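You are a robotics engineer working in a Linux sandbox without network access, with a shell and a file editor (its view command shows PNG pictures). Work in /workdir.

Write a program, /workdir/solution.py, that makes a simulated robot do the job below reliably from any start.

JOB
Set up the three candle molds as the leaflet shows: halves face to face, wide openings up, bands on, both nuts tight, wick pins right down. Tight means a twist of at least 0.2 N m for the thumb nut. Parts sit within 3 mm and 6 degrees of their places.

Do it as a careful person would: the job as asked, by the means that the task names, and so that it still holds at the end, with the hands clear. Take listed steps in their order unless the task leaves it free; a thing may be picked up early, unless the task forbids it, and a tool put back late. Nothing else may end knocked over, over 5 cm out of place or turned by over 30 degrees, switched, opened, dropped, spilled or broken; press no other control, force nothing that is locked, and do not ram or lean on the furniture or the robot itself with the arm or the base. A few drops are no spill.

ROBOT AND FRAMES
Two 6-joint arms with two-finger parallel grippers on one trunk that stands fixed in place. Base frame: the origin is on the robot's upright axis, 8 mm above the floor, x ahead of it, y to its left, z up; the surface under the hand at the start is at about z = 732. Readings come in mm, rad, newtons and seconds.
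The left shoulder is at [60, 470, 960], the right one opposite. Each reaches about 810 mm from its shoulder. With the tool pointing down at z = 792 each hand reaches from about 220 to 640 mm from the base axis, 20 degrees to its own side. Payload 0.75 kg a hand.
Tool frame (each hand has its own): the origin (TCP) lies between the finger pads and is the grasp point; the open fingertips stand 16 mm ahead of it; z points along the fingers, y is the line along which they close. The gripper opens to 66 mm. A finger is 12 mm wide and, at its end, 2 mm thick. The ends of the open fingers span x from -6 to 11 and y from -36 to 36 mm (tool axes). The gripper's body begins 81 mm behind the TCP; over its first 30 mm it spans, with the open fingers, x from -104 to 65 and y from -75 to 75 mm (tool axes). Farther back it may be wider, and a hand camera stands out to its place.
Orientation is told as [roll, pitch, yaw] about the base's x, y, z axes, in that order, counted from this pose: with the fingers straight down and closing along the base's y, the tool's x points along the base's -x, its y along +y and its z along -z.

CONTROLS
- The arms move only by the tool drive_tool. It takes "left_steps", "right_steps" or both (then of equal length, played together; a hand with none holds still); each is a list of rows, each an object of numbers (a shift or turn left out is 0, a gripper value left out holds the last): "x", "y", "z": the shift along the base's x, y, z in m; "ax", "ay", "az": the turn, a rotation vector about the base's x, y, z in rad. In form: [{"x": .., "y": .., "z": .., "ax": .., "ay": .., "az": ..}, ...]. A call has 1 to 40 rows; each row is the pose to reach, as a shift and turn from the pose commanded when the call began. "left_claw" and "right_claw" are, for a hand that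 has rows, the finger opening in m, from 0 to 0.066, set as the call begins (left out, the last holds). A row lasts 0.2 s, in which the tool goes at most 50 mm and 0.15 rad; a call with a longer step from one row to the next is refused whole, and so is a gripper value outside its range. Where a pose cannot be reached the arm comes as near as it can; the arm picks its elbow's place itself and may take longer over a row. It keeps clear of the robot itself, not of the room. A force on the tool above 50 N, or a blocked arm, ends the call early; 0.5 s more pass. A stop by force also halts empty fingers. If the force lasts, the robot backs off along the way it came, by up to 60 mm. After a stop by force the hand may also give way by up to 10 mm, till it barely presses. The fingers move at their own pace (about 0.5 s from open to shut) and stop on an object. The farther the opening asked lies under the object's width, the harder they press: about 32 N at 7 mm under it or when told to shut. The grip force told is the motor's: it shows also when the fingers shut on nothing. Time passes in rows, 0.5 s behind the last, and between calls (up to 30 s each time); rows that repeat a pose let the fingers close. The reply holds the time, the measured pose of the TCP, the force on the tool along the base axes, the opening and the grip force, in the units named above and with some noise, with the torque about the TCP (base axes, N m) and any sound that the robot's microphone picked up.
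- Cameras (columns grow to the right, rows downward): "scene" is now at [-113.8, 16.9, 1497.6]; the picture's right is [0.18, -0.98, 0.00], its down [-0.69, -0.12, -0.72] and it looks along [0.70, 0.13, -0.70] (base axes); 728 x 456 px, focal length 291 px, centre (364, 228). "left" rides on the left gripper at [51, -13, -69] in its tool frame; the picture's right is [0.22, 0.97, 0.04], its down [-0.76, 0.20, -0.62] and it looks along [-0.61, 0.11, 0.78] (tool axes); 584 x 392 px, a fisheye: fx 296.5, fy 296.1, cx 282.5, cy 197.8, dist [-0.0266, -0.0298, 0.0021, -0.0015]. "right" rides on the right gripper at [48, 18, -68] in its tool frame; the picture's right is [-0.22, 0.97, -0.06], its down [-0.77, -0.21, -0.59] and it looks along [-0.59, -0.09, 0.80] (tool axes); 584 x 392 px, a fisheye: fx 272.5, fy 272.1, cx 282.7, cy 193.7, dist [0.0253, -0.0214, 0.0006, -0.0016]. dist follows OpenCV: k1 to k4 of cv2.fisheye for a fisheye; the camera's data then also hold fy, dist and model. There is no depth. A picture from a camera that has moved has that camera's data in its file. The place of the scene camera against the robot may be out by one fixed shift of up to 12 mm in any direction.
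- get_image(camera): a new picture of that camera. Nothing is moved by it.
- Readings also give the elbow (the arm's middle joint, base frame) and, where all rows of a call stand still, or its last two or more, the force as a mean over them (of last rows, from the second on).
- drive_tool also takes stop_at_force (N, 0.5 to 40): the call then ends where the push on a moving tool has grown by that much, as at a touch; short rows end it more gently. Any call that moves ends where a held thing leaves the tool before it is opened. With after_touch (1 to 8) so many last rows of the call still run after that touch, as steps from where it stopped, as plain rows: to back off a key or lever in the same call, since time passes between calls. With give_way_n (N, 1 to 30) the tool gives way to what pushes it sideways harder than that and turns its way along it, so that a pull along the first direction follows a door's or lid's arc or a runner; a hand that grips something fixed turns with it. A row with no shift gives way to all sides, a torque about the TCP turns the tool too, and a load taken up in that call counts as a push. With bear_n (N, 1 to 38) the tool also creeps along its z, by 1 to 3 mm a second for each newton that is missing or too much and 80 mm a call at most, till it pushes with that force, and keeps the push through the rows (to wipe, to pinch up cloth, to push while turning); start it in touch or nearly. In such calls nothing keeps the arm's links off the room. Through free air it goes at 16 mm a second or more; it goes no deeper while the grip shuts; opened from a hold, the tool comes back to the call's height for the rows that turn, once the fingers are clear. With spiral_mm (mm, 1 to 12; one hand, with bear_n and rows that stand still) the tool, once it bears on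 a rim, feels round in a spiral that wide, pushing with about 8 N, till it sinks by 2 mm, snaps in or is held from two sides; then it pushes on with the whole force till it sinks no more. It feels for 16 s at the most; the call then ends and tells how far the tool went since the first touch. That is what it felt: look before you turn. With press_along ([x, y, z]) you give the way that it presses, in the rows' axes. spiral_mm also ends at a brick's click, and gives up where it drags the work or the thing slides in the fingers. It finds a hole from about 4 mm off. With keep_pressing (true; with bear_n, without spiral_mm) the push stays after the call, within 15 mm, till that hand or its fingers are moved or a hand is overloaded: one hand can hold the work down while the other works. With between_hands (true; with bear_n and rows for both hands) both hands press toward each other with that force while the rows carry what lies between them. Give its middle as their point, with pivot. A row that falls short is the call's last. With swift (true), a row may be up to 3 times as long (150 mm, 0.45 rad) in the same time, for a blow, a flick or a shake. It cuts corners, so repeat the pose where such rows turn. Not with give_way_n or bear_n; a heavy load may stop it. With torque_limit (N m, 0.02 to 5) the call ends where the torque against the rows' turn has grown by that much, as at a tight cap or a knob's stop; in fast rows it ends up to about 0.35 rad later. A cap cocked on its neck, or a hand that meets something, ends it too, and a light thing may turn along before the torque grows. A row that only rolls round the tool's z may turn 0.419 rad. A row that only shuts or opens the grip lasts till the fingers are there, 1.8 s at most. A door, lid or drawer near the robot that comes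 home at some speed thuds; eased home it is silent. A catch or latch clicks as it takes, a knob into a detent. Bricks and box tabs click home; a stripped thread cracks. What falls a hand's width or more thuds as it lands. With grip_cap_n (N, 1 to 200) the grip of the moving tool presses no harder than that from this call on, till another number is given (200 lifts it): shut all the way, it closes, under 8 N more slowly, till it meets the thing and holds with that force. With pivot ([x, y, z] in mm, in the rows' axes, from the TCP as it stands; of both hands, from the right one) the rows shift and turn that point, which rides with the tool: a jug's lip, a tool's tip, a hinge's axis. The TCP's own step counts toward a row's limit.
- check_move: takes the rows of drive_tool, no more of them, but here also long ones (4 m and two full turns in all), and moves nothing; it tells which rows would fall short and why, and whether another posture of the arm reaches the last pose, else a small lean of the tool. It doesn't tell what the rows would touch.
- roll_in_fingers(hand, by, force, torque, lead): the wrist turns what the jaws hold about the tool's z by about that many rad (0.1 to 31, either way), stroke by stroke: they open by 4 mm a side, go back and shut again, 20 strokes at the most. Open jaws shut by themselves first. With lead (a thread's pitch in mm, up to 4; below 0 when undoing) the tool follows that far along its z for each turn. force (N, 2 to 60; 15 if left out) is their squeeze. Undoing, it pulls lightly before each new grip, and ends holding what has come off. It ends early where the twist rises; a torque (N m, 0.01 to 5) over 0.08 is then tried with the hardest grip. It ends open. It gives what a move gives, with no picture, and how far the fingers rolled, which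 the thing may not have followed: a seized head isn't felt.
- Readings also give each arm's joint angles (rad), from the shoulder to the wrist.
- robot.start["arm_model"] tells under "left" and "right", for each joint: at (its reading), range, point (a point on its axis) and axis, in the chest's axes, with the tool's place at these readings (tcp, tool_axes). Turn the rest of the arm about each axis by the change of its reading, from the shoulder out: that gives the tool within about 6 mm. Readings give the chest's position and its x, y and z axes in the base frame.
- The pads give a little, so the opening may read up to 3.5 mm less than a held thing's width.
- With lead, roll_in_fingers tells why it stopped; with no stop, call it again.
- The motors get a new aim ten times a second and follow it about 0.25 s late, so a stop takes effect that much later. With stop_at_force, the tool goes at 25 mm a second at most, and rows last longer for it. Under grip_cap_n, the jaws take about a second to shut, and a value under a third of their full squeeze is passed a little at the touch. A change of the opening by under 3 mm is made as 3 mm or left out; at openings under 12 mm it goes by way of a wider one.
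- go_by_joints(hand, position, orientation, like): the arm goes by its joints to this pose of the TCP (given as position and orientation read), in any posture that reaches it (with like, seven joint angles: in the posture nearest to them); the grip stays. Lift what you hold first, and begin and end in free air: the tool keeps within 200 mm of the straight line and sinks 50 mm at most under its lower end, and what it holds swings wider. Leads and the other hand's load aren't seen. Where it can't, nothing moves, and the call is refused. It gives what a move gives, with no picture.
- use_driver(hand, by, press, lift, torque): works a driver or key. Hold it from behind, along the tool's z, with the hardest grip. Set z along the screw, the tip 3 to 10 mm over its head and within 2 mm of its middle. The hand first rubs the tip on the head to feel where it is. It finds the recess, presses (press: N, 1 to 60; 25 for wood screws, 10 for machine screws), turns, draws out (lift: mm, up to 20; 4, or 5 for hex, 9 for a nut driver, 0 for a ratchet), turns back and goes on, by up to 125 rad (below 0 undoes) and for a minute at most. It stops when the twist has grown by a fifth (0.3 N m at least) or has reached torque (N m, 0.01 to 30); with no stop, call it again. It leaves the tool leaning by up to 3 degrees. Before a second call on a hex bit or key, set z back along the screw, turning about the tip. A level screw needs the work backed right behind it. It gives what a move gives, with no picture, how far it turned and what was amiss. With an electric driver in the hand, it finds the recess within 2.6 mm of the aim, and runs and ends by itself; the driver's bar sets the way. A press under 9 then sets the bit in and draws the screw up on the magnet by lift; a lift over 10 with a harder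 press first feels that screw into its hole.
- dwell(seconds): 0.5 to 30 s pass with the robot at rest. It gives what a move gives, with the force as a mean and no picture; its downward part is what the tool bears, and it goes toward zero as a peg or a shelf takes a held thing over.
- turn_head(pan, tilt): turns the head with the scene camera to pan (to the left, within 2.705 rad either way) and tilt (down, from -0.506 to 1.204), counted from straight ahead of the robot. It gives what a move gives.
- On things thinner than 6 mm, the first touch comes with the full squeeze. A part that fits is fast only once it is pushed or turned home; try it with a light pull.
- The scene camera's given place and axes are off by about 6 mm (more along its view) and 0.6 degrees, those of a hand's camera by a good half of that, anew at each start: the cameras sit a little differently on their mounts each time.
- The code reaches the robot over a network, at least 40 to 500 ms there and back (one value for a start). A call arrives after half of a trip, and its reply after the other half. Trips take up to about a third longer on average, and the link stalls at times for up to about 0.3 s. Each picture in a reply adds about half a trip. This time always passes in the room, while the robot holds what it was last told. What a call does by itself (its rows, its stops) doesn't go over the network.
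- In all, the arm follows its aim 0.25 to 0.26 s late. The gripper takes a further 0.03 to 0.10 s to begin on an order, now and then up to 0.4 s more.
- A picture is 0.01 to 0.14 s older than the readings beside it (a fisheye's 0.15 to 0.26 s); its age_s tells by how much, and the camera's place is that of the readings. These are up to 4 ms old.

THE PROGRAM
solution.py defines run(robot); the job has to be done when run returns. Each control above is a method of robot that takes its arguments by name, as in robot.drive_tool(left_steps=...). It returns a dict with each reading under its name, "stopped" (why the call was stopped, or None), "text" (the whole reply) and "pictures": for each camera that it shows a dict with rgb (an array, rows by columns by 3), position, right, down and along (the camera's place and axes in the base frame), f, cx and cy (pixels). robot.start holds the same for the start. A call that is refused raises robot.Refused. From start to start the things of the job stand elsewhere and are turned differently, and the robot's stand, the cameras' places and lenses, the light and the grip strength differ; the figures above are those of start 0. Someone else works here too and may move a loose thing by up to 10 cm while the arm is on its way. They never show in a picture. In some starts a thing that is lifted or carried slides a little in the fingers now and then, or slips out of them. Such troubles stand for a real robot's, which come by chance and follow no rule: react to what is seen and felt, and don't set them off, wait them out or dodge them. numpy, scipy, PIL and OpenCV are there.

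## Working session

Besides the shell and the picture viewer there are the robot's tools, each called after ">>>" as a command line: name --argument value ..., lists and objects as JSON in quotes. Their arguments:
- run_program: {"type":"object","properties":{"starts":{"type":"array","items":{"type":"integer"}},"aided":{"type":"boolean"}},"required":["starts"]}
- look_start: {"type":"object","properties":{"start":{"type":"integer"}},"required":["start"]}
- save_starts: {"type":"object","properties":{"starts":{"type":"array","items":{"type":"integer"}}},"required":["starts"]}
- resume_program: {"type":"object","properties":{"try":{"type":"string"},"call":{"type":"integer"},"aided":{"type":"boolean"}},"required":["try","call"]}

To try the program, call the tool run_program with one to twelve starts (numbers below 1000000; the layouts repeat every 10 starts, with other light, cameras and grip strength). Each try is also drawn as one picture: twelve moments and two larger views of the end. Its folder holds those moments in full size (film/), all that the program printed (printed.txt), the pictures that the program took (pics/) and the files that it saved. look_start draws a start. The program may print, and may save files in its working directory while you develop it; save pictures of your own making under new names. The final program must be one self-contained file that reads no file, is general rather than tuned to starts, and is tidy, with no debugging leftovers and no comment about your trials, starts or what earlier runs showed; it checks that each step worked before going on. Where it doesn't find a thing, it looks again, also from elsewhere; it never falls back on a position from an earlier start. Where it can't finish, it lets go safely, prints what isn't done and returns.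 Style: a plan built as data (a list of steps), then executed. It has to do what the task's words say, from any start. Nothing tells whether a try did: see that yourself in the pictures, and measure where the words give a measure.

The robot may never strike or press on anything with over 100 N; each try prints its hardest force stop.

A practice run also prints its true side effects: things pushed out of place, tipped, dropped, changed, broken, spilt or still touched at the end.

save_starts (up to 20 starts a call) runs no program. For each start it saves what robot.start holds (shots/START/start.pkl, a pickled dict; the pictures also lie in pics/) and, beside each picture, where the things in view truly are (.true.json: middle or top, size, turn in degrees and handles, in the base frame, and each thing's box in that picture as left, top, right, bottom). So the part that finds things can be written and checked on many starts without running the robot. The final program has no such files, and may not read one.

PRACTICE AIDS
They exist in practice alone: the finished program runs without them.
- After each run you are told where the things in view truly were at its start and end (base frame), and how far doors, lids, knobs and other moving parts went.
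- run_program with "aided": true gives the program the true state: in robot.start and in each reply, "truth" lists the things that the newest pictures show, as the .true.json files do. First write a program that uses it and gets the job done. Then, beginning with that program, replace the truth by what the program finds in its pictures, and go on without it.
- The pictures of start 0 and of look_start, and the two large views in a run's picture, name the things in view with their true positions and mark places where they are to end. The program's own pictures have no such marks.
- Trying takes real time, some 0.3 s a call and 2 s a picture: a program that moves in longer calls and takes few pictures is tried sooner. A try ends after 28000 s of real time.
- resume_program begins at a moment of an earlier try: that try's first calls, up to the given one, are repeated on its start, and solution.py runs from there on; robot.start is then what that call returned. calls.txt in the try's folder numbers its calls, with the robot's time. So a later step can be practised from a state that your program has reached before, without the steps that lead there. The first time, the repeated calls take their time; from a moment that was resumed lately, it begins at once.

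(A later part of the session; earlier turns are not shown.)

```bash
cd /workdir && cat src/a_geometry.py src/b_shapes.py
```

```text
import itertools

import cv2
import numpy as np
from scipy import ndimage
from scipy.spatial import ConvexHull

# --------------------------------------------------------------------------
# Poses (4 x 4 matrices, mm) and arm kinematics
# --------------------------------------------------------------------------

DEG = np.pi / 180
X, Y, Z = np.eye(3)
HANDS = ("left", "right")
TOOL_DOWN = np.diag([-1.0, 1.0, -1.0])
norm = np.linalg.norm


def unit(v):
    v = np.asarray(v, float)
    return v / np.maximum(norm(v, axis=-1, keepdims=True), 1e-12)


def rot(vector):
    return cv2.Rodrigues(np.array(vector, float))[0]


def rotvec(R):
    axis = np.array([R[2, 1] - R[1, 2], R[0, 2] - R[2, 0], R[1, 0] - R[0, 1]]) / 2
    sine, cosine = norm(axis), (np.trace(R) - 1) / 2
    if sine < 1e-6:
        return axis if cosine > 0 else np.pi * unit((R + np.eye(3))[np.argmax(np.diag(R))])
    return axis / sine * np.arctan2(sine, cosine)


def skew(v):
    return np.array([[0, -v[2], v[1]], [v[2], 0, -v[0]], [-v[1], v[0], 0]])


def pose(p=(0, 0, 0), R=None):
    T = np.eye(4)
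    T[:3, 3] = p
    if R is not None:
        T[:3, :3] = R
    return T


def inverse(T):
    return pose(-T[:3, 3] @ T[:3, :3], T[:3, :3].T)


def apply(T, points):
    return np.asarray(points, float) @ T[:3, :3].T + T[:3, 3]


def shifted(T, by):
    return pose(T[:3, 3] + by, T[:3, :3])


def turned(T, vector, about):
    R = rot(vector)
    return pose(about - R @ about, R) @ T


def exp(step):
    return pose(step[:3], rot(step[3:6]))


def log(T):
    return np.r_[T[:3, 3], rotvec(T[:3, :3])]


def adjoint(T):
    A = np.zeros((6, 6))
    A[:3, :3] = A[3:, 3:] = T[:3, :3]
    A[:3, 3:] = skew(T[:3, 3]) @ T[:3, :3]
    return A


def spread(mm, degrees):
    """Covariance of a pose from its standard deviations."""
    return np.diag(np.r_[np.ones(3) * mm, np.ones(3) * degrees * DEG] ** 2)


def angle(u, v):
    return np.arccos(np.clip(unit(u) @ unit(v), -1, 1))


def heading(v):
    return np.arctan2(v[1], v[0])


def wrap(a, period=2 * np.pi):
    return (a + period / 2) % period - period / 2


def ramp(value, low, high):
    return np.clip((value - low) / (high - low), 0, 1)


def read_pose(reply, side):
    roll, pitch, yaw = reply[side + "_orientation"]
    return pose(reply[side + "_position"], rot(yaw * Z) @ rot(pitch * Y) @ rot(roll * X) @ TOOL_DOWN)


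class Linkage:
    """Waist, shoulder, elbow, forearm roll, wrist pitch and tool roll of one arm."""

    AXES = (Z, Y, Y, Z, Y, Z)

    def __init__(self, start, side):
        model = start["arm_model"][side]
        points = np.array(model["point"])
        self.shoulder = points[1] + np.round(start["chest position"])
        self.upper = norm(points[3] - points[1])
        self.fore = norm(points[5] - points[3])
        self.hand = norm(model["tcp"] - points[5])
        self.bend = angle(points[3] - points[1], Z) - model["at"][1]
        self.limits = np.delete(model["range"], 2, axis=0)
        self.links = [0 * Z, self.upper * rot(self.bend * Y) @ Z, self.fore * Z, 0 * Z, 0 * Z, self.hand * Z]

    def chain(self, q):
        """The tool pose, the joints' places and the joints' axes."""
        p, R = self.shoulder, np.eye(3)
        places, axes = [], []
        for value, axis, link in zip(q, self.AXES, self.links):
            places.append(p)
            axes.append(R @ axis)
            R = R @ rot(value * axis)
            p = p + R @ link
        return pose(p, R), np.array(places), np.array(axes)

    def forward(self, q):
        return self.chain(q)[0]

    def joints(self, T):
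        """Elbow-up joint angles for a tool pose; a pose out of reach gives a straight elbow."""
        wrist = T[:3, 3] - self.hand * T[:3, 2] - self.shoulder
        span = max(norm(wrist), 50.0)
        slope = angle(wrist, Z)
        a, b = self.upper, self.fore
        upper = slope - np.arccos(min(1, (a * a + span * span - b * b) / (2 * a * span)))
        fore = slope + np.arccos(min(1, (b * b + span * span - a * a) / (2 * b * span)))
        M = (rot(heading(wrist) * Z) @ rot(fore * Y)).T @ T[:3, :3]
        return np.array([heading(wrist), upper - self.bend, fore - upper + self.bend,
                         heading(M[:, 2]), angle(M[:, 2], Z), np.arctan2(M[2, 1], -M[2, 0])])

    def slack(self, q):
        """How far (rad) the joints are from their ends, a straight elbow and a straight wrist."""
        return min((q - self.limits[:, 0]).min(), (self.limits[:, 1] - q).min(),
                   q[2] - self.bend - 0.15, q[4] - 0.08)
# --------------------------------------------------------------------------
# Shapes of the parts (for a kit whose base is 300 long) and of the hand
# --------------------------------------------------------------------------

DIM = dict(bl=150, bw=36, bh=18, pitch=84, sx=22, sy=20, stud=135, sr=4, st=148, tr=3.7,
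           hx=21, hy=9.5, hh=90, hr=11, pl=150, pw=26, pt=8, ph=10, ps=5, ppitch=84, pstud=135,
           gl=150, gw=8, gh=26, gf=14, g0=123, g1=147, gs=5, gp=2.5, gpitch=84, gstud=135,
           dx=25, dy=23, ix=22, iy=20, dh=14, nr=14, ni=4.3, nh=14, kr=7.5, kh=16, kt=138, rr=1.5)

PLAIN, BLUE, BROWN, BRASS, RED, WHITE, BLACK, HOLLOW, STEEL = range(9)


class Solid:
    """A convex body, as its corners and its bounding planes."""

    def __init__(self, corners):
        self.corners = np.array(corners, float)
        self.planes = np.unique(ConvexHull(self.corners).equations.round(5), axis=0)


def block(low, high):
    return Solid(list(itertools.product(*zip(low, high))))


class Shape:
    """A part's outline, as points along its edges, and the solids that it is made of.

    Each point has the edge's direction, the normals of the two faces that meet there,
    a signed radius where it stands for the side of a cylinder, its length of edge and its look.
    """

    def __init__(self, look, step):
        self.look, self.step = look, step
        self.rows, self.solids = [], []

    def edge(self, p, q, first, second, look=None, radius=0.0):
        p, q = np.array(p, float), np.array(q, float)
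        count = max(2, round(norm(q - p) / self.step + 0.01))
        for t in (np.arange(count) + 0.5) / count:
            self.rows.append(np.r_[p + t * (q - p), unit(q - p), first, second, radius,
                                   norm(q - p) / count, self.look if look is None else look])

    def frame(self, low, high, z, up, out=1, look=None):
        (x0, y0), (x1, y1) = low[:2], high[:2]
        self.edge((x0, y0, z), (x1, y0, z), up * Z, -out * Y, look)
        self.edge((x0, y1, z), (x1, y1, z), up * Z, out * Y, look)
        self.edge((x0, y0, z), (x0, y1, z), up * Z, -out * X, look)
        self.edge((x1, y0, z), (x1, y1, z), up * Z, out * X, look)

    def box(self, low, high, solid=True):
        self.frame(low, high, low[2], -1)
        self.frame(low, high, high[2], 1)
        for (x, sx), (y, sy) in itertools.product(((low[0], -1), (high[0], 1)), ((low[1], -1), (high[1], 1))):
            self.edge((x, y, low[2]), (x, y, high[2]), sx * X, sy * Y)
        if solid:
            self.solids.append(block(low, high))

    def rim(self, centre, radius, up, out=1, look=None, arc=2 * np.pi):
        count = max(10, round(arc * radius / self.step))
        for a in (np.arange(count) + 0.5) / count * arc:
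            radial = np.array([np.cos(a), np.sin(a), 0])
            self.rows.append(np.r_[centre + radius * radial, np.cross(Z, radial), up * Z, out * radial, 0,
                                   arc * radius / count, self.look if look is None else look])

    def rod(self, x, z0, z1, radius, look=None):
        for side in (-1, 1):
            self.edge((x, 0, z0), (x, 0, z1), 0 * Z, 0 * Z, look, side * radius)
        self.solids.append(Solid([(x + radius * np.cos(a), radius * np.sin(a), z)
                                  for a in np.arange(10) * np.pi / 5 for z in (z0, z1)]))

    def erase(self, where):
        self.rows = [row for row in self.rows if not where(*row[:3])]

    def done(self):
        rows = np.array(self.rows)
        self.points, self.along, self.first, self.second = (rows[:, i:i + 3] for i in (0, 3, 6, 9))
        self.radius, self.length, self.looks = rows[:, 12], rows[:, 13], rows[:, 14].astype(int)
        self.corners = np.vstack([solid.corners for solid in self.solids] or [self.points])
        self.low, self.high = self.corners.min(0), self.corners.max(0)
        self.middle = (self.low + self.high) / 2
        return self


def base_shape(d):
    shape = Shape(PLAIN, 5)
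    shape.box((-d['bl'], -d['bw'], 0), (d['bl'], d['bw'], d['bh']))
    shape.erase(lambda x, y, z: z == 0)
    for x in (-d['pitch'], 0, d['pitch']):
        shape.frame((x - d['sx'], -d['sy']), (x + d['sx'], d['sy']), d['bh'], 1, -1, HOLLOW)
    for x in (-d['stud'], d['stud']):
        shape.rod(x, d['bh'], 126, d['sr'], STEEL)
        shape.rod(x, 126, d['st'], d['tr'], STEEL)
    return shape.done()


def half_shape(d):
    shape = Shape(BLUE, 3)
    shape.box((-d['hx'], -d['hy'], 0), (d['hx'], d['hy'], d['hh']))
    shape.erase(lambda x, y, z: z > 89 and y < 0 and abs(x) < 11.5)
    shape.rim((0, -d['hy'], d['hh']), d['hr'], 1, -1, PLAIN, np.pi)
    for x in (-d['hr'], d['hr']):
        shape.edge((x, -d['hy'], 30), (x, -d['hy'], 89), -Y, -Y, PLAIN)
    shape.solids.append(block((-16, d['hy'], 62), (16, d['hy'] + 3, 66)))
    return shape.done()


def band_shape(d):
    shape = Shape(BROWN, 4)
    x, y, ix, iy, h = d['dx'], d['dy'], d['ix'], d['iy'], d['dh']
    shape.box((-x, -y, 0), (x, y, h), solid=False)
    shape.frame((-ix, -iy), (ix, iy), h, 1, -1)
    shape.frame((-ix, -iy), (ix, iy), 0, -1, -1)
    for side in (-1, 1):
        shape.solids += [block((-x, side * iy, 0), (x, side * y, h)), block((side * ix, -y, 0), (side * x, y, h))]
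    return shape.done()


def plate_shape(d):
    shape = Shape(WHITE, 5)
    shape.box((-d['pl'], -d['pw'], 0), (d['pl'], d['pw'], d['pt']))
    shape.step = 2.5
    for x, radius in ((-d['pstud'], d['ps']), (-d['ppitch'], d['ph']), (0, d['ph']), (d['ppitch'], d['ph']), (d['pstud'], d['ps'])):
        shape.rim((x, 0, d['pt']), radius, 1, -1, HOLLOW)
    return shape.done()


def bridge_shape(d):
    shape = Shape(BLACK, 4)
    shape.box((-d['gl'], -d['gw'], d['gf']), (d['gl'], d['gw'], d['gh']))
    shape.box((d['g0'], -d['gw'], 0), (d['g1'], d['gw'], d['gf']))
    shape.box((-d['g1'], -d['gw'], 0), (-d['g0'], d['gw'], d['gf']))
    shape.erase(lambda x, y, z: z == d['gf'] and 122 < abs(x) < 149)
    for x, radius in ((-d['gstud'], d['gs']), (-d['gpitch'], d['gp']), (0, d['gp']), (d['gpitch'], d['gp']), (d['gstud'], d['gs'])):
        shape.rim((x, 0, d['gh']), radius, 1, -1, PLAIN)
    return shape.done()


def nut_shape(d):
    shape = Shape(BRASS, 2.5)
    shape.rod(0, 0, d['nh'], d['nr'])
    for z, up in ((0, -1), (d['nh'], 1)):
        shape.rim((0, 0, z), d['nr'], up)
        shape.rim((0, 0, z), d['ni'], up, -1, PLAIN)
    return shape.done()


def pin_shape(d):
    shape = Shape(RED, 2.5)
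    shape.rod(0, d['kt'] - d['kh'], d['kt'], d['kr'])
    shape.rim((0, 0, d['kt'] - d['kh']), d['kr'], -1)
    shape.rim((0, 0, d['kt']), d['kr'], 1)
    shape.rod(0, 0, d['kt'] - d['kh'], d['rr'], PLAIN)
    return shape.done()


MAKERS = dict(base=base_shape, half=half_shape, band=band_shape, plate=plate_shape, bridge=bridge_shape, nut=nut_shape, pin=pin_shape)
SHAPES = {k: f(DIM) for k, f in MAKERS.items()}

# One finger in the tool frame, y counted outward from the edge with which it grips.
TIP = np.array([3.2, 0.0, 15.25])
FINGER = (
    [(8.1, 0, 15.25), (-1.7, 0, 15.25), (8.1, 2.1, 15.25), (-1.7, 2.1, 15.25), (19.3, 5.5, -40), (19.3, 26.3, -40),
     (-26.5, 6.9, -54), (-21.5, 26.3, -40), (-21, 7, -81), (-21, 27, -81), (21, 7, -81), (21, 27, -81)],
    [(x, y, z) for y in (6, 27) for x, z in ((19, -38), (26, -44), (28.5, -51), (26, -58), (19, -61))],
)
FINGERS = {side: [Solid(np.array(piece) * (1, side, 1)) for piece in FINGER] for side in (-1, 1)}


def fingers_shape(opening):
    """The edges of both fingers that a hand camera sees against the background."""
    shape = Shape(BLACK, 2.0)
    corners = np.array([(8.1, 0, 15.25), (-1.67, 0, 15.23), (-25.09, 6.52, -50), (8.1, 2.11, 15.25), (16.21, 19.73, -25)])
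    for side in (-1, 1):
        front, back, root, outer, flank = (corners + (0, opening / 2, 0)) * (1, side, 1)
        inward = unit((0, -side, -0.1))
        shape.edge(front, back, inward, Z)
        shape.edge(back, root, inward, unit((-1, 0, 0.35)))
        shape.edge(outer, flank, unit((1, 0, 0.2)), unit((0, side, 0.43)))
    return shape.done()
```

```bash
cd /workdir && cat src/c_vision.py
```

```text
# --------------------------------------------------------------------------
# Pictures, and fitting a shape's outline to them
# --------------------------------------------------------------------------

# Per look: the channel that tells it (redness, yellowness, log brightness), its sign,
# the least level inside the part, and the step across an edge that counts in full.
CUES = np.array([
    (2, 0, -9, 1), (0, -1, 0.16, 0.15), (0, 1, 0.13, 0.07), (1, 1, 0.28, 0.15), (0, 1, 0.25, 0.15),
    (2, 1, -9, 0.15), (2, -1, -9, 0.2), (2, 1, -9, 0.06), (2, 0, -9, 1)])


class View:
    """One picture with its lens."""

    def __init__(self, picture):
        self.rgb = cv2.GaussianBlur(np.asarray(picture["rgb"], np.float32), (0, 0), 0.6)
        self.focal = np.array([picture["f"], picture.get("fy", picture["f"])])
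        self.centre = np.array([picture["cx"], picture["cy"]]) - 0.5
        self.lens = np.array(picture["dist"]) if picture.get("model") == "fisheye" else None
        u, _, v = np.linalg.svd(np.array([picture[k] for k in ("right", "down", "along")]).T)
        self.given = pose(picture["position"], u @ v)
        self.size = np.array(self.rgb.shape[1::-1])
        r, g, b = cv2.split(cv2.GaussianBlur(self.rgb, (0, 0), 0.6))
        self.tones = cv2.merge([(r - g) / (r + g + 12), (g - b) / (g + b + 12), np.log((r + g + b + 30) / 400)])
        self.slopes = None

    def project(self, points):
        """Pixels of points given in the camera frame."""
        flat, depth = points[..., :2], points[..., 2:]
        if self.lens is None:
            return flat / np.maximum(depth, 1e-3) * self.focal + self.centre
        radius = np.sqrt((flat * flat).sum(-1, keepdims=True)) + 1e-9
        theta = np.arctan2(radius, depth)
        t, k = np.minimum(theta, 1.2) ** 2, self.lens
        bent = theta * (1 + t * (k[0] + t * (k[1] + t * (k[2] + t * k[3]))))
        return flat * (bent / radius) * self.focal + self.centre

    def shows(self, points, pixels, margin=4):
        inside = ((pixels > margin) & (pixels < self.size - 1 - margin)).all(-1)
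        return inside & (points[..., 2] > 0.53 * norm(points, axis=-1))

    def sample(self, image, pixels):
        return cv2.remap(image, np.asarray(pixels, np.float32), None, cv2.INTER_LINEAR,
                         borderMode=cv2.BORDER_REPLICATE)

    def response(self, pixels, normals, looks):
        """How much each pixel looks like an edge of that direction and look, with some tolerance."""
        if self.slopes is None:
            soft = cv2.GaussianBlur(self.tones, (0, 0), 1.1)
            self.slopes = np.stack([cv2.Sobel(soft, -1, dx, 1 - dx, scale=0.5) for dx in (1, 0)], -1)
        col, row = np.moveaxis(np.clip(np.rint(pixels), 0, self.size - 1).astype(int), -1, 0)
        slopes = self.slopes[row, col]
        steps = -(slopes[..., 0] * normals[..., :1] + slopes[..., 1] * normals[..., 1:])
        channel, sign, _, full = np.moveaxis(CUES[looks], -1, 0)
        own = sum(steps[..., c] * (channel == c) for c in range(3)) * sign / full
        plain = np.abs(steps).max(-1) / 0.15
        strength = np.maximum(np.where(sign == 0, plain, own), 0)
        return strength / (strength + 0.6)


def hidden(points, solids, margin=0.0, short=0.0):
    """Which points (camera frame) lie behind one of the solids, given as (solid, its pose)."""
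    result = np.zeros(len(points), bool)
    if not len(points):
        return result
    ends = 1 - short / norm(points, axis=1)
    for solid, T in solids:
        normals = solid.planes[:, :3] @ T[:3, :3].T
        room = margin - solid.planes[:, 3] + normals @ T[:3, 3]
        rate = normals @ points.T + 1e-9
        cross = room[:, None] / rate
        enter = np.where(rate < 0, cross, 0).max(0)
        leave = np.where(rate > 0, cross, 9).min(0)
        result |= np.maximum(enter, 0) < np.minimum(leave, ends)
    return result


class Outline:
    """The edge points of a shape that show in a view when it lies at T in the camera frame."""

    def __init__(self, view, shape, T, screens=()):
        eye = inverse(T)[:3, 3]
        sight = unit(eye - shape.points)
        side = unit(np.cross(shape.along, sight))
        curved = shape.radius != 0
        local = shape.points + side * shape.radius[:, None]
        first, second = (sight * shape.first).sum(1), (sight * shape.second).sum(1)
        points = apply(T, local)
        keep = np.flatnonzero((curved | (np.maximum(first, second) > 0.03)) & view.shows(points, view.project(points)))
        keep = keep[~hidden(points[keep], [(solid, T) for solid in shape.solids], -0.3)]
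        keep = keep[~hidden(points[keep], screens, 0.8, 3.0)]
        self.index, self.local, points = keep, local[keep], points[keep]
        self.border = (curved | (np.minimum(first, second) < 0.03))[keep]
        looks = shape.looks[keep]
        self.looks = np.where(self.border | (looks == HOLLOW), looks, PLAIN)
        self.pixels = view.project(points)
        slide = np.stack([view.project(points + 0.01 * axis) - self.pixels for axis in T[:3, :3].T], -1) / 0.01
        along = np.einsum("nij,nj->ni", slide, shape.along[keep])
        outward = np.where(curved[:, None], side * shape.radius[:, None],
                           np.where(((first > second) | (shape.looks == HOLLOW))[:, None], shape.second, shape.first))
        self.normals = unit(along[:, ::-1] * (1, -1))
        across = np.einsum("ni,nij->nj", self.normals, slide)
        flip = np.where((across * outward[keep]).sum(1) < 0, -1.0, 1.0)[:, None]
        self.normals, across = self.normals * flip, across * flip
        self.jacobian = np.c_[across, np.cross(self.local, across)]
        self.flow = np.concatenate([slide, np.cross(self.local[:, None], slide)], -1)
        self.length = np.minimum(norm(along, axis=1) * shape.length[keep], 10)
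        self.weight = self.length * np.where((self.border | (looks == HOLLOW)) & (looks != STEEL), 1, 0.35)

    def edges(self, view, reach):
        """The likeliest edges across each point: their offsets (pixels) and their quality."""
        offsets = np.arange(-reach - 3, reach + 4)
        line = self.pixels[:, None] + offsets[:, None] * self.normals[:, None]
        beside = (self.normals[:, ::-1] * (1, -1) * np.minimum(self.length / 3, 2)[:, None])[:, None]
        rgb = sum(view.sample(view.rgb, line + k * beside) for k in (-1, 0, 1)) / 3
        slope = norm(rgb[:, 3:-1] - rgb[:, 1:-3], axis=2)
        before, here, after = slope[:, :-2], slope[:, 1:-1], slope[:, 2:]
        channel, sign, level, full = CUES[self.looks].T[..., None]
        tone = sign * np.take_along_axis(view.sample(view.tones, line), channel.astype(int)[..., None], 2)[..., 0]
        inner, outer = tone[:, 1:-5], tone[:, 5:-1]
        cue = ramp(inner, level - 0.08, level + 0.04) * (0.1 + 0.9 * ramp(inner - outer, 0, full))
        quality = ramp(here, 2.5, 12) * np.where(sign == 0, 1, cue) * ((here >= before) & (here > after))
        rank = quality * (1 + here / (here + 40))
        best = np.argsort(-rank, axis=1)[:, :4]
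        exact = offsets[3:-3] + 0.5 * (after - before) / np.maximum(2 * here - before - after, 1e-6)
        return np.take_along_axis(np.clip(exact, -99, 99), best, 1), np.take_along_axis(quality, best, 1)


class Fit:
    """A shape's pose in the camera frame, refined from a guess by pulling its outline onto edges.

    score is the share of the outline that lies on fitting edges, extent the outline's length in pixels,
    and information the inverse covariance that the picture alone gives the pose.
    """

    def __init__(self, view, shape, prior, cov, screens, start=None, reach=6):
        self.T = prior if start is None else start
        self.score = self.extent = self.surprise = 0.0
        stiffness = np.diag(np.r_[np.zeros(6), 1 / 0.25 ** 2])
        stiffness[:6, :6] = np.linalg.inv(cov)
        for width, blurs in ((reach + 3, np.geomspace(reach / 1.6, 1.2, 6)), (4, (1.5, 1.2, 1.0)), (3, (0.9, 0.8, 0.8))):
            outline = Outline(view, shape, self.T, screens)
            if len(outline.index) < 8:
                return
            offsets, quality = outline.edges(view, width)
            J = np.c_[outline.jacobian, outline.border | (outline.looks == HOLLOW)]
            strayed = np.r_[log(inverse(prior) @ self.T), 0]
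            step = np.zeros(7)
            for blur in blurs:
                pull = quality * np.exp(-0.5 * ((offsets - (J @ step)[:, None]) / blur) ** 2)
                sharp = pull ** 2 + 1e-12
                target = (sharp * offsets).sum(1) / sharp.sum(1)
                found = pull.max(1)
                weight = outline.weight * found / (found + 0.25) / 2.0
                normal, right = (J.T * weight) @ J, (J.T * weight) @ target
                step = np.linalg.solve(normal + stiffness, right - stiffness @ strayed)
            self.T = self.T @ exp(step)
        right = right - normal @ step - stiffness[6] * step[6]
        through = normal[:6, 6] / (normal[6, 6] + stiffness[6, 6])
        self.information = normal[:6, :6] - np.outer(through, normal[6, :6])
        self.gradient = right[:6] - through * right[6]
        self.extent = outline.weight.sum()
        self.score = outline.weight @ np.minimum(1.3 * found, 1) / self.extent
        strayed = log(inverse(prior) @ self.T)
        self.surprise = strayed @ stiffness[:6, :6] @ strayed
        self.outline, self.found, self.residual = outline, found, target - J @ step

    def merit(self):
        return self.score - 0.004 * self.surprise


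def match(view, shape, prior, cov, screens):
    """The best fit within what the covariance allows, trying shifts across the picture first."""
    outline = Outline(view, shape, prior, screens)
    if len(outline.index) < 8:
        return Fit(view, shape, prior, cov, screens)
    flow = outline.flow.mean(0)
    wander = flow @ cov @ flow.T + 0.25 * np.eye(2)
    gain = cov @ flow.T @ np.linalg.inv(wander)
    left = np.einsum("ni,ij,nj->n", outline.jacobian, cov - gain @ flow @ cov, outline.jacobian)
    reach = int(np.clip(2 + 1.5 * np.sqrt(left.mean()), 3, 12))
    span = min(3.5 * np.sqrt(wander.diagonal().max()), 90)
    starts = [prior]
    if span > 3.5:
        axis = np.arange(-int(span / 1.5), int(span / 1.5) + 1) * 1.5
        shifts = np.stack(np.meshgrid(axis, axis), -1)
        few = slice(None, None, 1 + len(outline.index) // 130)
        score = view.response(outline.pixels[few] + shifts[:, :, None], outline.normals[few], outline.looks[few])
        score = score @ outline.weight[few] / outline.weight[few].sum()
        score -= 0.004 * np.einsum("abi,ij,abj->ab", shifts, np.linalg.inv(wander), shifts)
        peaks = (score == ndimage.maximum_filter(score, 3)) & (score > score.max() - 0.1)
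        starts = [prior @ exp(gain @ shift) for shift in shifts[peaks][np.argsort(-score[peaks])[:4]]]
    return max((Fit(view, shape, prior, cov, screens, start, reach) for start in starts), key=Fit.merit)


def find_mount(shots, given):
    """A hand camera's pose in the tool frame, from (view, opening) pairs that show the fingers."""
    prior = T = inverse(given)
    stiffness = np.linalg.inv(adjoint(given) @ spread(4, 0.25) @ adjoint(given).T)
    shapes = [fingers_shape(opening) for _, opening in shots]
    for reach in (70, 50, 35, 24, 16, 10, 6, 3, 3):
        normal, right = stiffness.copy(), -stiffness @ log(inverse(prior) @ T)
        for (view, _), shape in zip(shots, shapes):
            outline = Outline(view, shape, T)
            offsets, quality = outline.edges(view, reach)
            weights = quality ** 2 / (1 + (3 * offsets / reach) ** 2)
            offset = np.take_along_axis(offsets, weights.argmax(1)[:, None], 1)[:, 0]
            weighted = outline.jacobian.T * weights.max(1) * outline.border / (reach / 2) ** 2
            normal += weighted @ outline.jacobian
            right += weighted @ offset
        T = T @ exp(np.linalg.solve(normal, right))
    return inverse(T)
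```

```bash
cd /workdir && cat dev/load.py dev/data.py dev/xlib.py dev/camposes.py dev/ba.py dev/mont.py dev/truth.py
```

```text
import glob,sys,types,os
os.environ.setdefault('OPENBLAS_NUM_THREADS','1')
def source(pat='*'): return '\n\n'.join(open(f).read() for f in sorted(glob.glob(f'/workdir/src/{pat}.py')))
def load(pat='*'):
    m=types.ModuleType('sol'); sys.modules['sol']=m
    for f in sorted(glob.glob(f'/workdir/src/{pat}.py')): exec(compile(open(f).read(),f,'exec'),m.__dict__)
    return m
def draw(rgb,fits,sc=2):
    import cv2,numpy as np
    im=cv2.resize(np.clip(rgb,0,255).astype('u1')[...,::-1],None,fx=sc,fy=sc,interpolation=cv2.INTER_CUBIC)
    for f in fits:
        if not hasattr(f,'outline'): continue
        for p,q in zip(f.outline.pixels,f.found):
            cv2.circle(im,tuple(np.rint(((p+.5)*sc-.5)*8).astype(int)),7,(0,255,0) if q>.4 else (0,0,255),-1,cv2.LINE_AA,3)
        cv2.putText(im,f'{f.score:.2f}',tuple((f.outline.pixels.mean(0)*sc).astype(int)),0,.45,(255,0,255),1,cv2.LINE_AA)
    return im
import pickle,numpy as np
def shots(run):
    L=pickle.load(open(f'/workdir/runs/{run}/log.pkl','rb')); last=None; out=[]
    for n,k,o in L:
        if 'left_position' in o: last=o
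        for c,p in o['pictures'].items(): out.append((c,p,last))
    return out,L[0][2].get('truth')
KIND={'mold base':'base','mold half':'half','mold band':'band','wick pin':'pin','pouring plate':'plate','pin bridge':'bridge','thumb nut':'nut'}
def true_parts(T):
    from sol import pose,rot,Z,DEG
    b=[t for t in T if t['name']=='mold base'][0]; s=b['size'][0]/300; out=[]
    for t in T:
        if t['name'] not in KIND: continue
        k=KIND[t['name']]; P=pose((*t['centre'][:2],t['centre'][2]-t['size'][2]/2),rot(Z*t['yaw']*DEG))
        if k=='half': P=P@pose((0,-1.5*s,0))
        out.append((k,P,t['tilt']))
    return s,out
import numpy as np, pickle, cv2, time
from scipy.spatial.transform import Rotation as Rot
R0=np.diag([-1.,1,-1])
def rpy(r,p,y): return Rot.from_euler('xyz',[r,p,y]).as_matrix()@R0
def D(r=0,p=0,y=0): return rpy(*np.radians([r,p,y]))
class X:
    def __init__(s,robot):
        s.r=robot; s.last=robot.start; s.log=[('start',{},robot.start)]
    def call(s,name,**k):
        o=getattr(s.r,name)(**k); s.log.append((name,k,o))
        if 'left_position' in o: s.last=o
        return o
    def pose(s,h): return np.array(s.last[h+'_position'],float),rpy(*s.last[h+'_orientation'])
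    def rel(s,h,d,w=(0,0,0),claw=None,step=35,hold=1,**k):
        d=np.array(d,float);w=np.array(w,float)
        n=int(max(1,np.ceil(np.linalg.norm(d)/step),np.ceil(np.linalg.norm(w)/0.14)))
        rows=[dict(zip(('x','y','z','ax','ay','az'),map(float,np.r_[d/1000,w]*min(1,(i+1)/n)))) for i in range(n+hold)]
        k[h+'_steps']=rows
        if claw is not None: k[h+'_claw']=claw/1000
        return s.call('drive_tool',**k)
    def go(s,h,p,R,n=1,**k):
        for i in range(n):
            p0,Rc=s.pose(h)
            o=s.rel(h,np.array(p)-p0,Rot.from_matrix(R@Rc.T).as_rotvec(),**k)
        p0,Rc=s.pose(h)
        print(h,'go',np.round(p),'err',np.round(p0-p,1),np.round(np.degrees(Rot.from_matrix(Rc@R.T).as_rotvec()),1),'F',o[h+'_ft_force'],o['stopped'])
        return o
    def pic(s,c): return s.call('get_image',camera=c)
    def save(s): pickle.dump(s.log,open('log.pkl','wb'))
def L(lean,yaw,roll=0): return D(0,-lean,yaw)@Rot.from_rotvec([0,0,np.radians(roll)]).as_matrix()
def Rz(a): c,s=np.cos(a),np.sin(a); return np.array([[c,-s,0],[s,c,0],[0,0,1.]])
def Ry(a): c,s=np.cos(a),np.sin(a); return np.array([[c,0,s],[0,1.,0],[-s,0,c]])
SH={'left':np.array([60.,470,960]),'right':np.array([60.,-470,960])}
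UP,FO,HA,BEND=305.85,300.,199.74,np.radians(11.227)
def fk(h,q):
    A=Rz(q[0]); B=A@Ry(q[1]+q[2]); R=B@Rz(q[3])@Ry(q[4])@Rz(q[5])
    return SH[h]+UP*(A@Ry(q[1]+BEND))[:,2]+FO*B[:,2]+HA*R[:,2],R
def ik(h,p,R):
    w=p-HA*R[:,2]-SH[h]; a=np.arctan2(w[1],w[0]); d=np.linalg.norm(w); el=np.arctan2(np.hypot(*w[:2]),w[2])
    u=el-np.arccos((UP*UP+d*d-FO*FO)/(2*UP*d)); f=el+np.arccos((FO*FO+d*d-UP*UP)/(2*FO*d))
    M=(Rz(a)@Ry(f)).T@R
    return np.array([a,u-BEND,f-u+BEND,np.arctan2(M[1,2],M[0,2]),np.arccos(M[2,2]),np.arctan2(M[2,1],-M[2,0])])
def rows_of(c,poses): return [dict(zip(('x','y','z','ax','ay','az'),map(float,np.r_[(p-c[0])/1000,Rot.from_matrix(R@c[1].T).as_rotvec()]))) for p,R in poses]
import sys; sys.path.insert(0,'dev')
from load import *; m=load(); from sol import *
from mont import mont; from data import *; import time
np.set_printoptions(precision=2,suppress=True,linewidth=220)
for st in sys.argv[1:]:
    S,T=shots(f'008_start{st}'); s,parts=true_parts(T); U=lambda T:pose(T[:3,3]/s,T[:3,:3])
    big=Shape(0,1)
    for k,P,tl in parts:
        if tl>3 or k=='pin': continue
        for r in SHAPES[k].rows[::2]:
            r=r.copy(); r[:3]=apply(U(P),r[:3]); r[3:12]=(r[3:12].reshape(3,3)@P[:3,:3].T).ravel(); r[13]*=2; big.rows.append(r)
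        big.solids+=[Solid(apply(U(P),x.corners)) for x in SHAPES[k].solids]
    big.done(); out=[]; ims=[]
    for h in HANDS:
        Q=[(View(p),r) for c,p,r in S if c==h]
        M=find_mount([(v,r[h+'_gripper_width']) for v,r in Q if r[h+'_gripper_width']>30][:14],inverse(read_pose(Q[0][1],h))@Q[0][0].given)
        print(h,M[:3,3]-(inverse(read_pose(Q[0][1],h))@Q[0][0].given)[:3,3]); t0=time.time(); sc=[]
        for i,(v,r) in enumerate(Q):
            Tt=read_pose(r,h); w=r[h+'_gripper_width']
            scr=[(Solid(x.corners/s),U(inverse(M)@pose((0,sd*w/2,0)))) for sd in(-1,1) for x in FINGERS[sd]]
            A=adjoint(U(Tt)); cov=A@spread(6,2.5)@A.T; pr=U(inverse(Tt@M))
            f=max((match(v,big,pose(R=rot(Z*a*DEG))@pr,cov,scr) for a in(-3,0,3)),key=lambda f:f.score)
            f=Fit(v,big,f.T,cov,scr,reach=8); sc.append(f.score)
            C=inverse(f.T); C[:3,3]*=s; out.append(dict(h=h,i=i,C=C,M=M,score=f.score,r={k:x for k,x in r.items() if k not in('pictures','truth')}))
            if i in(5,14): ims.append(draw(v.rgb,[f],1.6))
        print(np.array(sc),time.time()-t0)
    pickle.dump(out,open(f'dev/cam{st}.pkl','wb')); mont(ims,2,f'v/a{st}.png')
import sys; sys.path.insert(0,'dev')
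from load import *; m=load(); from sol import *
from data import *
np.set_printoptions(precision=2,suppress=True,linewidth=220)
for st in sys.argv[1:]:
    S,T=shots(f'008_start{st}'); s,parts=true_parts(T); U=lambda T:pose(T[:3,3]/s,T[:3,:3])
    parts=[[k,U(P),U(P)] for k,P,tl in parts if tl<4]
    cams=pickle.load(open(f'dev/cam{st}.pkl','rb')); d=dict(DIM); keys=list(d); nk=len(keys)
    for c in cams: c['U']=U(c['C'])
    pics={h:[p for c,p,r in S if c==h] for h in HANDS}
    FS={sd:[Solid(x.corners/s) for x in FINGERS[sd]] for sd in(-1,1)}
    for it,(R,bl) in enumerate(((6,3),(5,2),(4,1.5),(3,1),(3,.8),(3,.8))):
        sh={k:f(d) for k,f in MAKERS.items()}; dP={}
        for k in sh:
            dP[k]=[]
            for j,key in enumerate(keys):
                x=MAKERS[k]({**d,key:d[key]+1e-4})
                if np.abs(x.points-sh[k].points).max()+np.abs(x.radius-sh[k].radius).max()>0: dP[k].append((j,(x.points-sh[k].points)/1e-4,(np.abs(x.radius)-np.abs(sh[k].radius))/1e-4))
        o0=nk+18; c0=o0+6*len(parts); N=c0+6*len(cams); H=np.eye(N)*1e-3; g=np.zeros(N)
        for j,key in enumerate(keys):
            w=1e4 if key in('bl','st','kt','bh','pt','gf') else 1; H[j,j]+=w; g[j]-=w*(d[key]-DIM[key])
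        H[nk:o0,nk:o0]+=np.eye(18)*10
        for i,(k,P0,P) in enumerate(parts):
            W=np.linalg.inv(spread(1,[.03,.03,.5]) if k not in('pin','bridge') else spread([3,3,.4],2)); sl=slice(o0+6*i,o0+6*i+6); H[sl,sl]+=W; g[sl]-=W@log(inverse(P0)@P)
        rs=[]
        for ci,c in enumerate(cams):
            v=View(pics[c['h']][c['i']]); Ci=inverse(c['U']); w=c['r'][c['h']+'_gripper_width']
            fs=[(x,U(inverse(c['M'])@pose((0,sd*w/2,0)))) for sd in(-1,1) for x in FS[sd]]
            for i,(k,P0,P) in enumerate(parts):
                if norm((Ci@P)[:3,3])>420: continue
                o=Outline(v,sh[k],Ci@P,fs+[(x,Ci@Q) for j,(kk,_,Q) in enumerate(parts) if j!=i and kk in('half','plate') for x in sh[kk].solids[:1]])
                if len(o.index)<8: continue
                off,q=o.edges(v,R); pull=q*np.exp(-.5*(off/bl)**2); b=pull.argmax(1); r=off[np.arange(len(b)),b]; f=pull.max(1); wt=o.weight*f/(f+.25)/2
                idx=list(range(o0+6*i,o0+6*i+6))+list(range(c0+6*ci,c0+6*ci+6))+[j for j,_,_ in dP[k]]+[nk+9*(c['h']=='left')+l for l in range(9)]
                J=np.c_[o.jacobian,-o.jacobian@adjoint(inverse(Ci@P)),np.array([(dp[o.index]*o.jacobian[:,:3]).sum(1)+dr[o.index]*norm(o.jacobian[:,:3],axis=1) for _,dp,dr in dP[k]]).T,(o.looks[:,None]==np.arange(9))&(o.looks[:,None]>0)]
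                H[np.ix_(idx,idx)]+=(J.T*wt)@J; g[idx]+=(J.T*wt)@r; rs.append(r[f>.3])
        x=np.linalg.solve(H,g)
        for j,key in enumerate(keys): d[key]+=x[j]
        for i,p in enumerate(parts): p[2]=p[2]@exp(x[o0+6*i:])
        for ci,c in enumerate(cams): c['U']=c['U']@exp(x[c0+6*ci:]); c['H']=H[c0+6*ci:c0+6*ci+6,c0+6*ci:c0+6*ci+6]
    print(st,np.median(np.abs(np.concatenate(rs))).round(2),' '.join(f'{k}={v:.2f}' for k,v in d.items()),x[nk:o0].reshape(2,9),sep='\n')
    print(' '.join(f'{k}{log(inverse(P0)@P)[:3].round(1)}' for k,P0,P in parts))
    for c in cams: c['C']=pose(c['U'][:3,3]*s,c['U'][:3,:3])
    pickle.dump(cams,open(f'dev/camba{st}.pkl','wb'))
import cv2,sys,numpy as np
def mont(ims,cols,out,sc=1,rot=False):
    ims=[cv2.imread(i) if isinstance(i,str) else i for i in ims]
    if rot: ims=[i[::-1,::-1] for i in ims]
    ims=[cv2.resize(i,None,fx=sc,fy=sc,interpolation=cv2.INTER_CUBIC if sc>1 else cv2.INTER_AREA) for i in ims]
    H=max(i.shape[0] for i in ims);W=max(i.shape[1] for i in ims)
    ims=[cv2.copyMakeBorder(i,0,H-i.shape[0],0,W-i.shape[1],cv2.BORDER_CONSTANT) for i in ims]
    while len(ims)%cols: ims.append(np.zeros_like(ims[0]))
    cv2.imwrite(out,np.vstack([np.hstack(ims[i:i+cols]) for i in range(0,len(ims),cols)]))
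if __name__=='__main__':
    mont(sys.argv[5:],int(sys.argv[2]),sys.argv[1],float(sys.argv[3]),int(sys.argv[4]))
import json,glob,sys
def things(s):
    out={}
    for c in ('scene','left','right'):
        for t in json.load(open(f'/workdir/shots/{s}/pics/000_{c}.true.json'))['things']:
            out[(t['name'],tuple(t['centre']))]=t
    return sorted(out.values(),key=lambda t:t['name'])
if __name__=='__main__':
    for s in sys.argv[1:]:
        print('==',s)
        last=None
        for t in things(s):
            if t['name']!=last: print('\n ' if last else ' ',t['name'],t['size'],end=': ')
            last=t['name']
            print([int(v) for v in t['centre']],int(t['yaw']),t['tilt'] or '',end='; ')
            ex=set(t)-{'name','centre','size','yaw','tilt','foot_top_z','box'}
            if ex: print({k:t[k] for k in ex})
        print()
```

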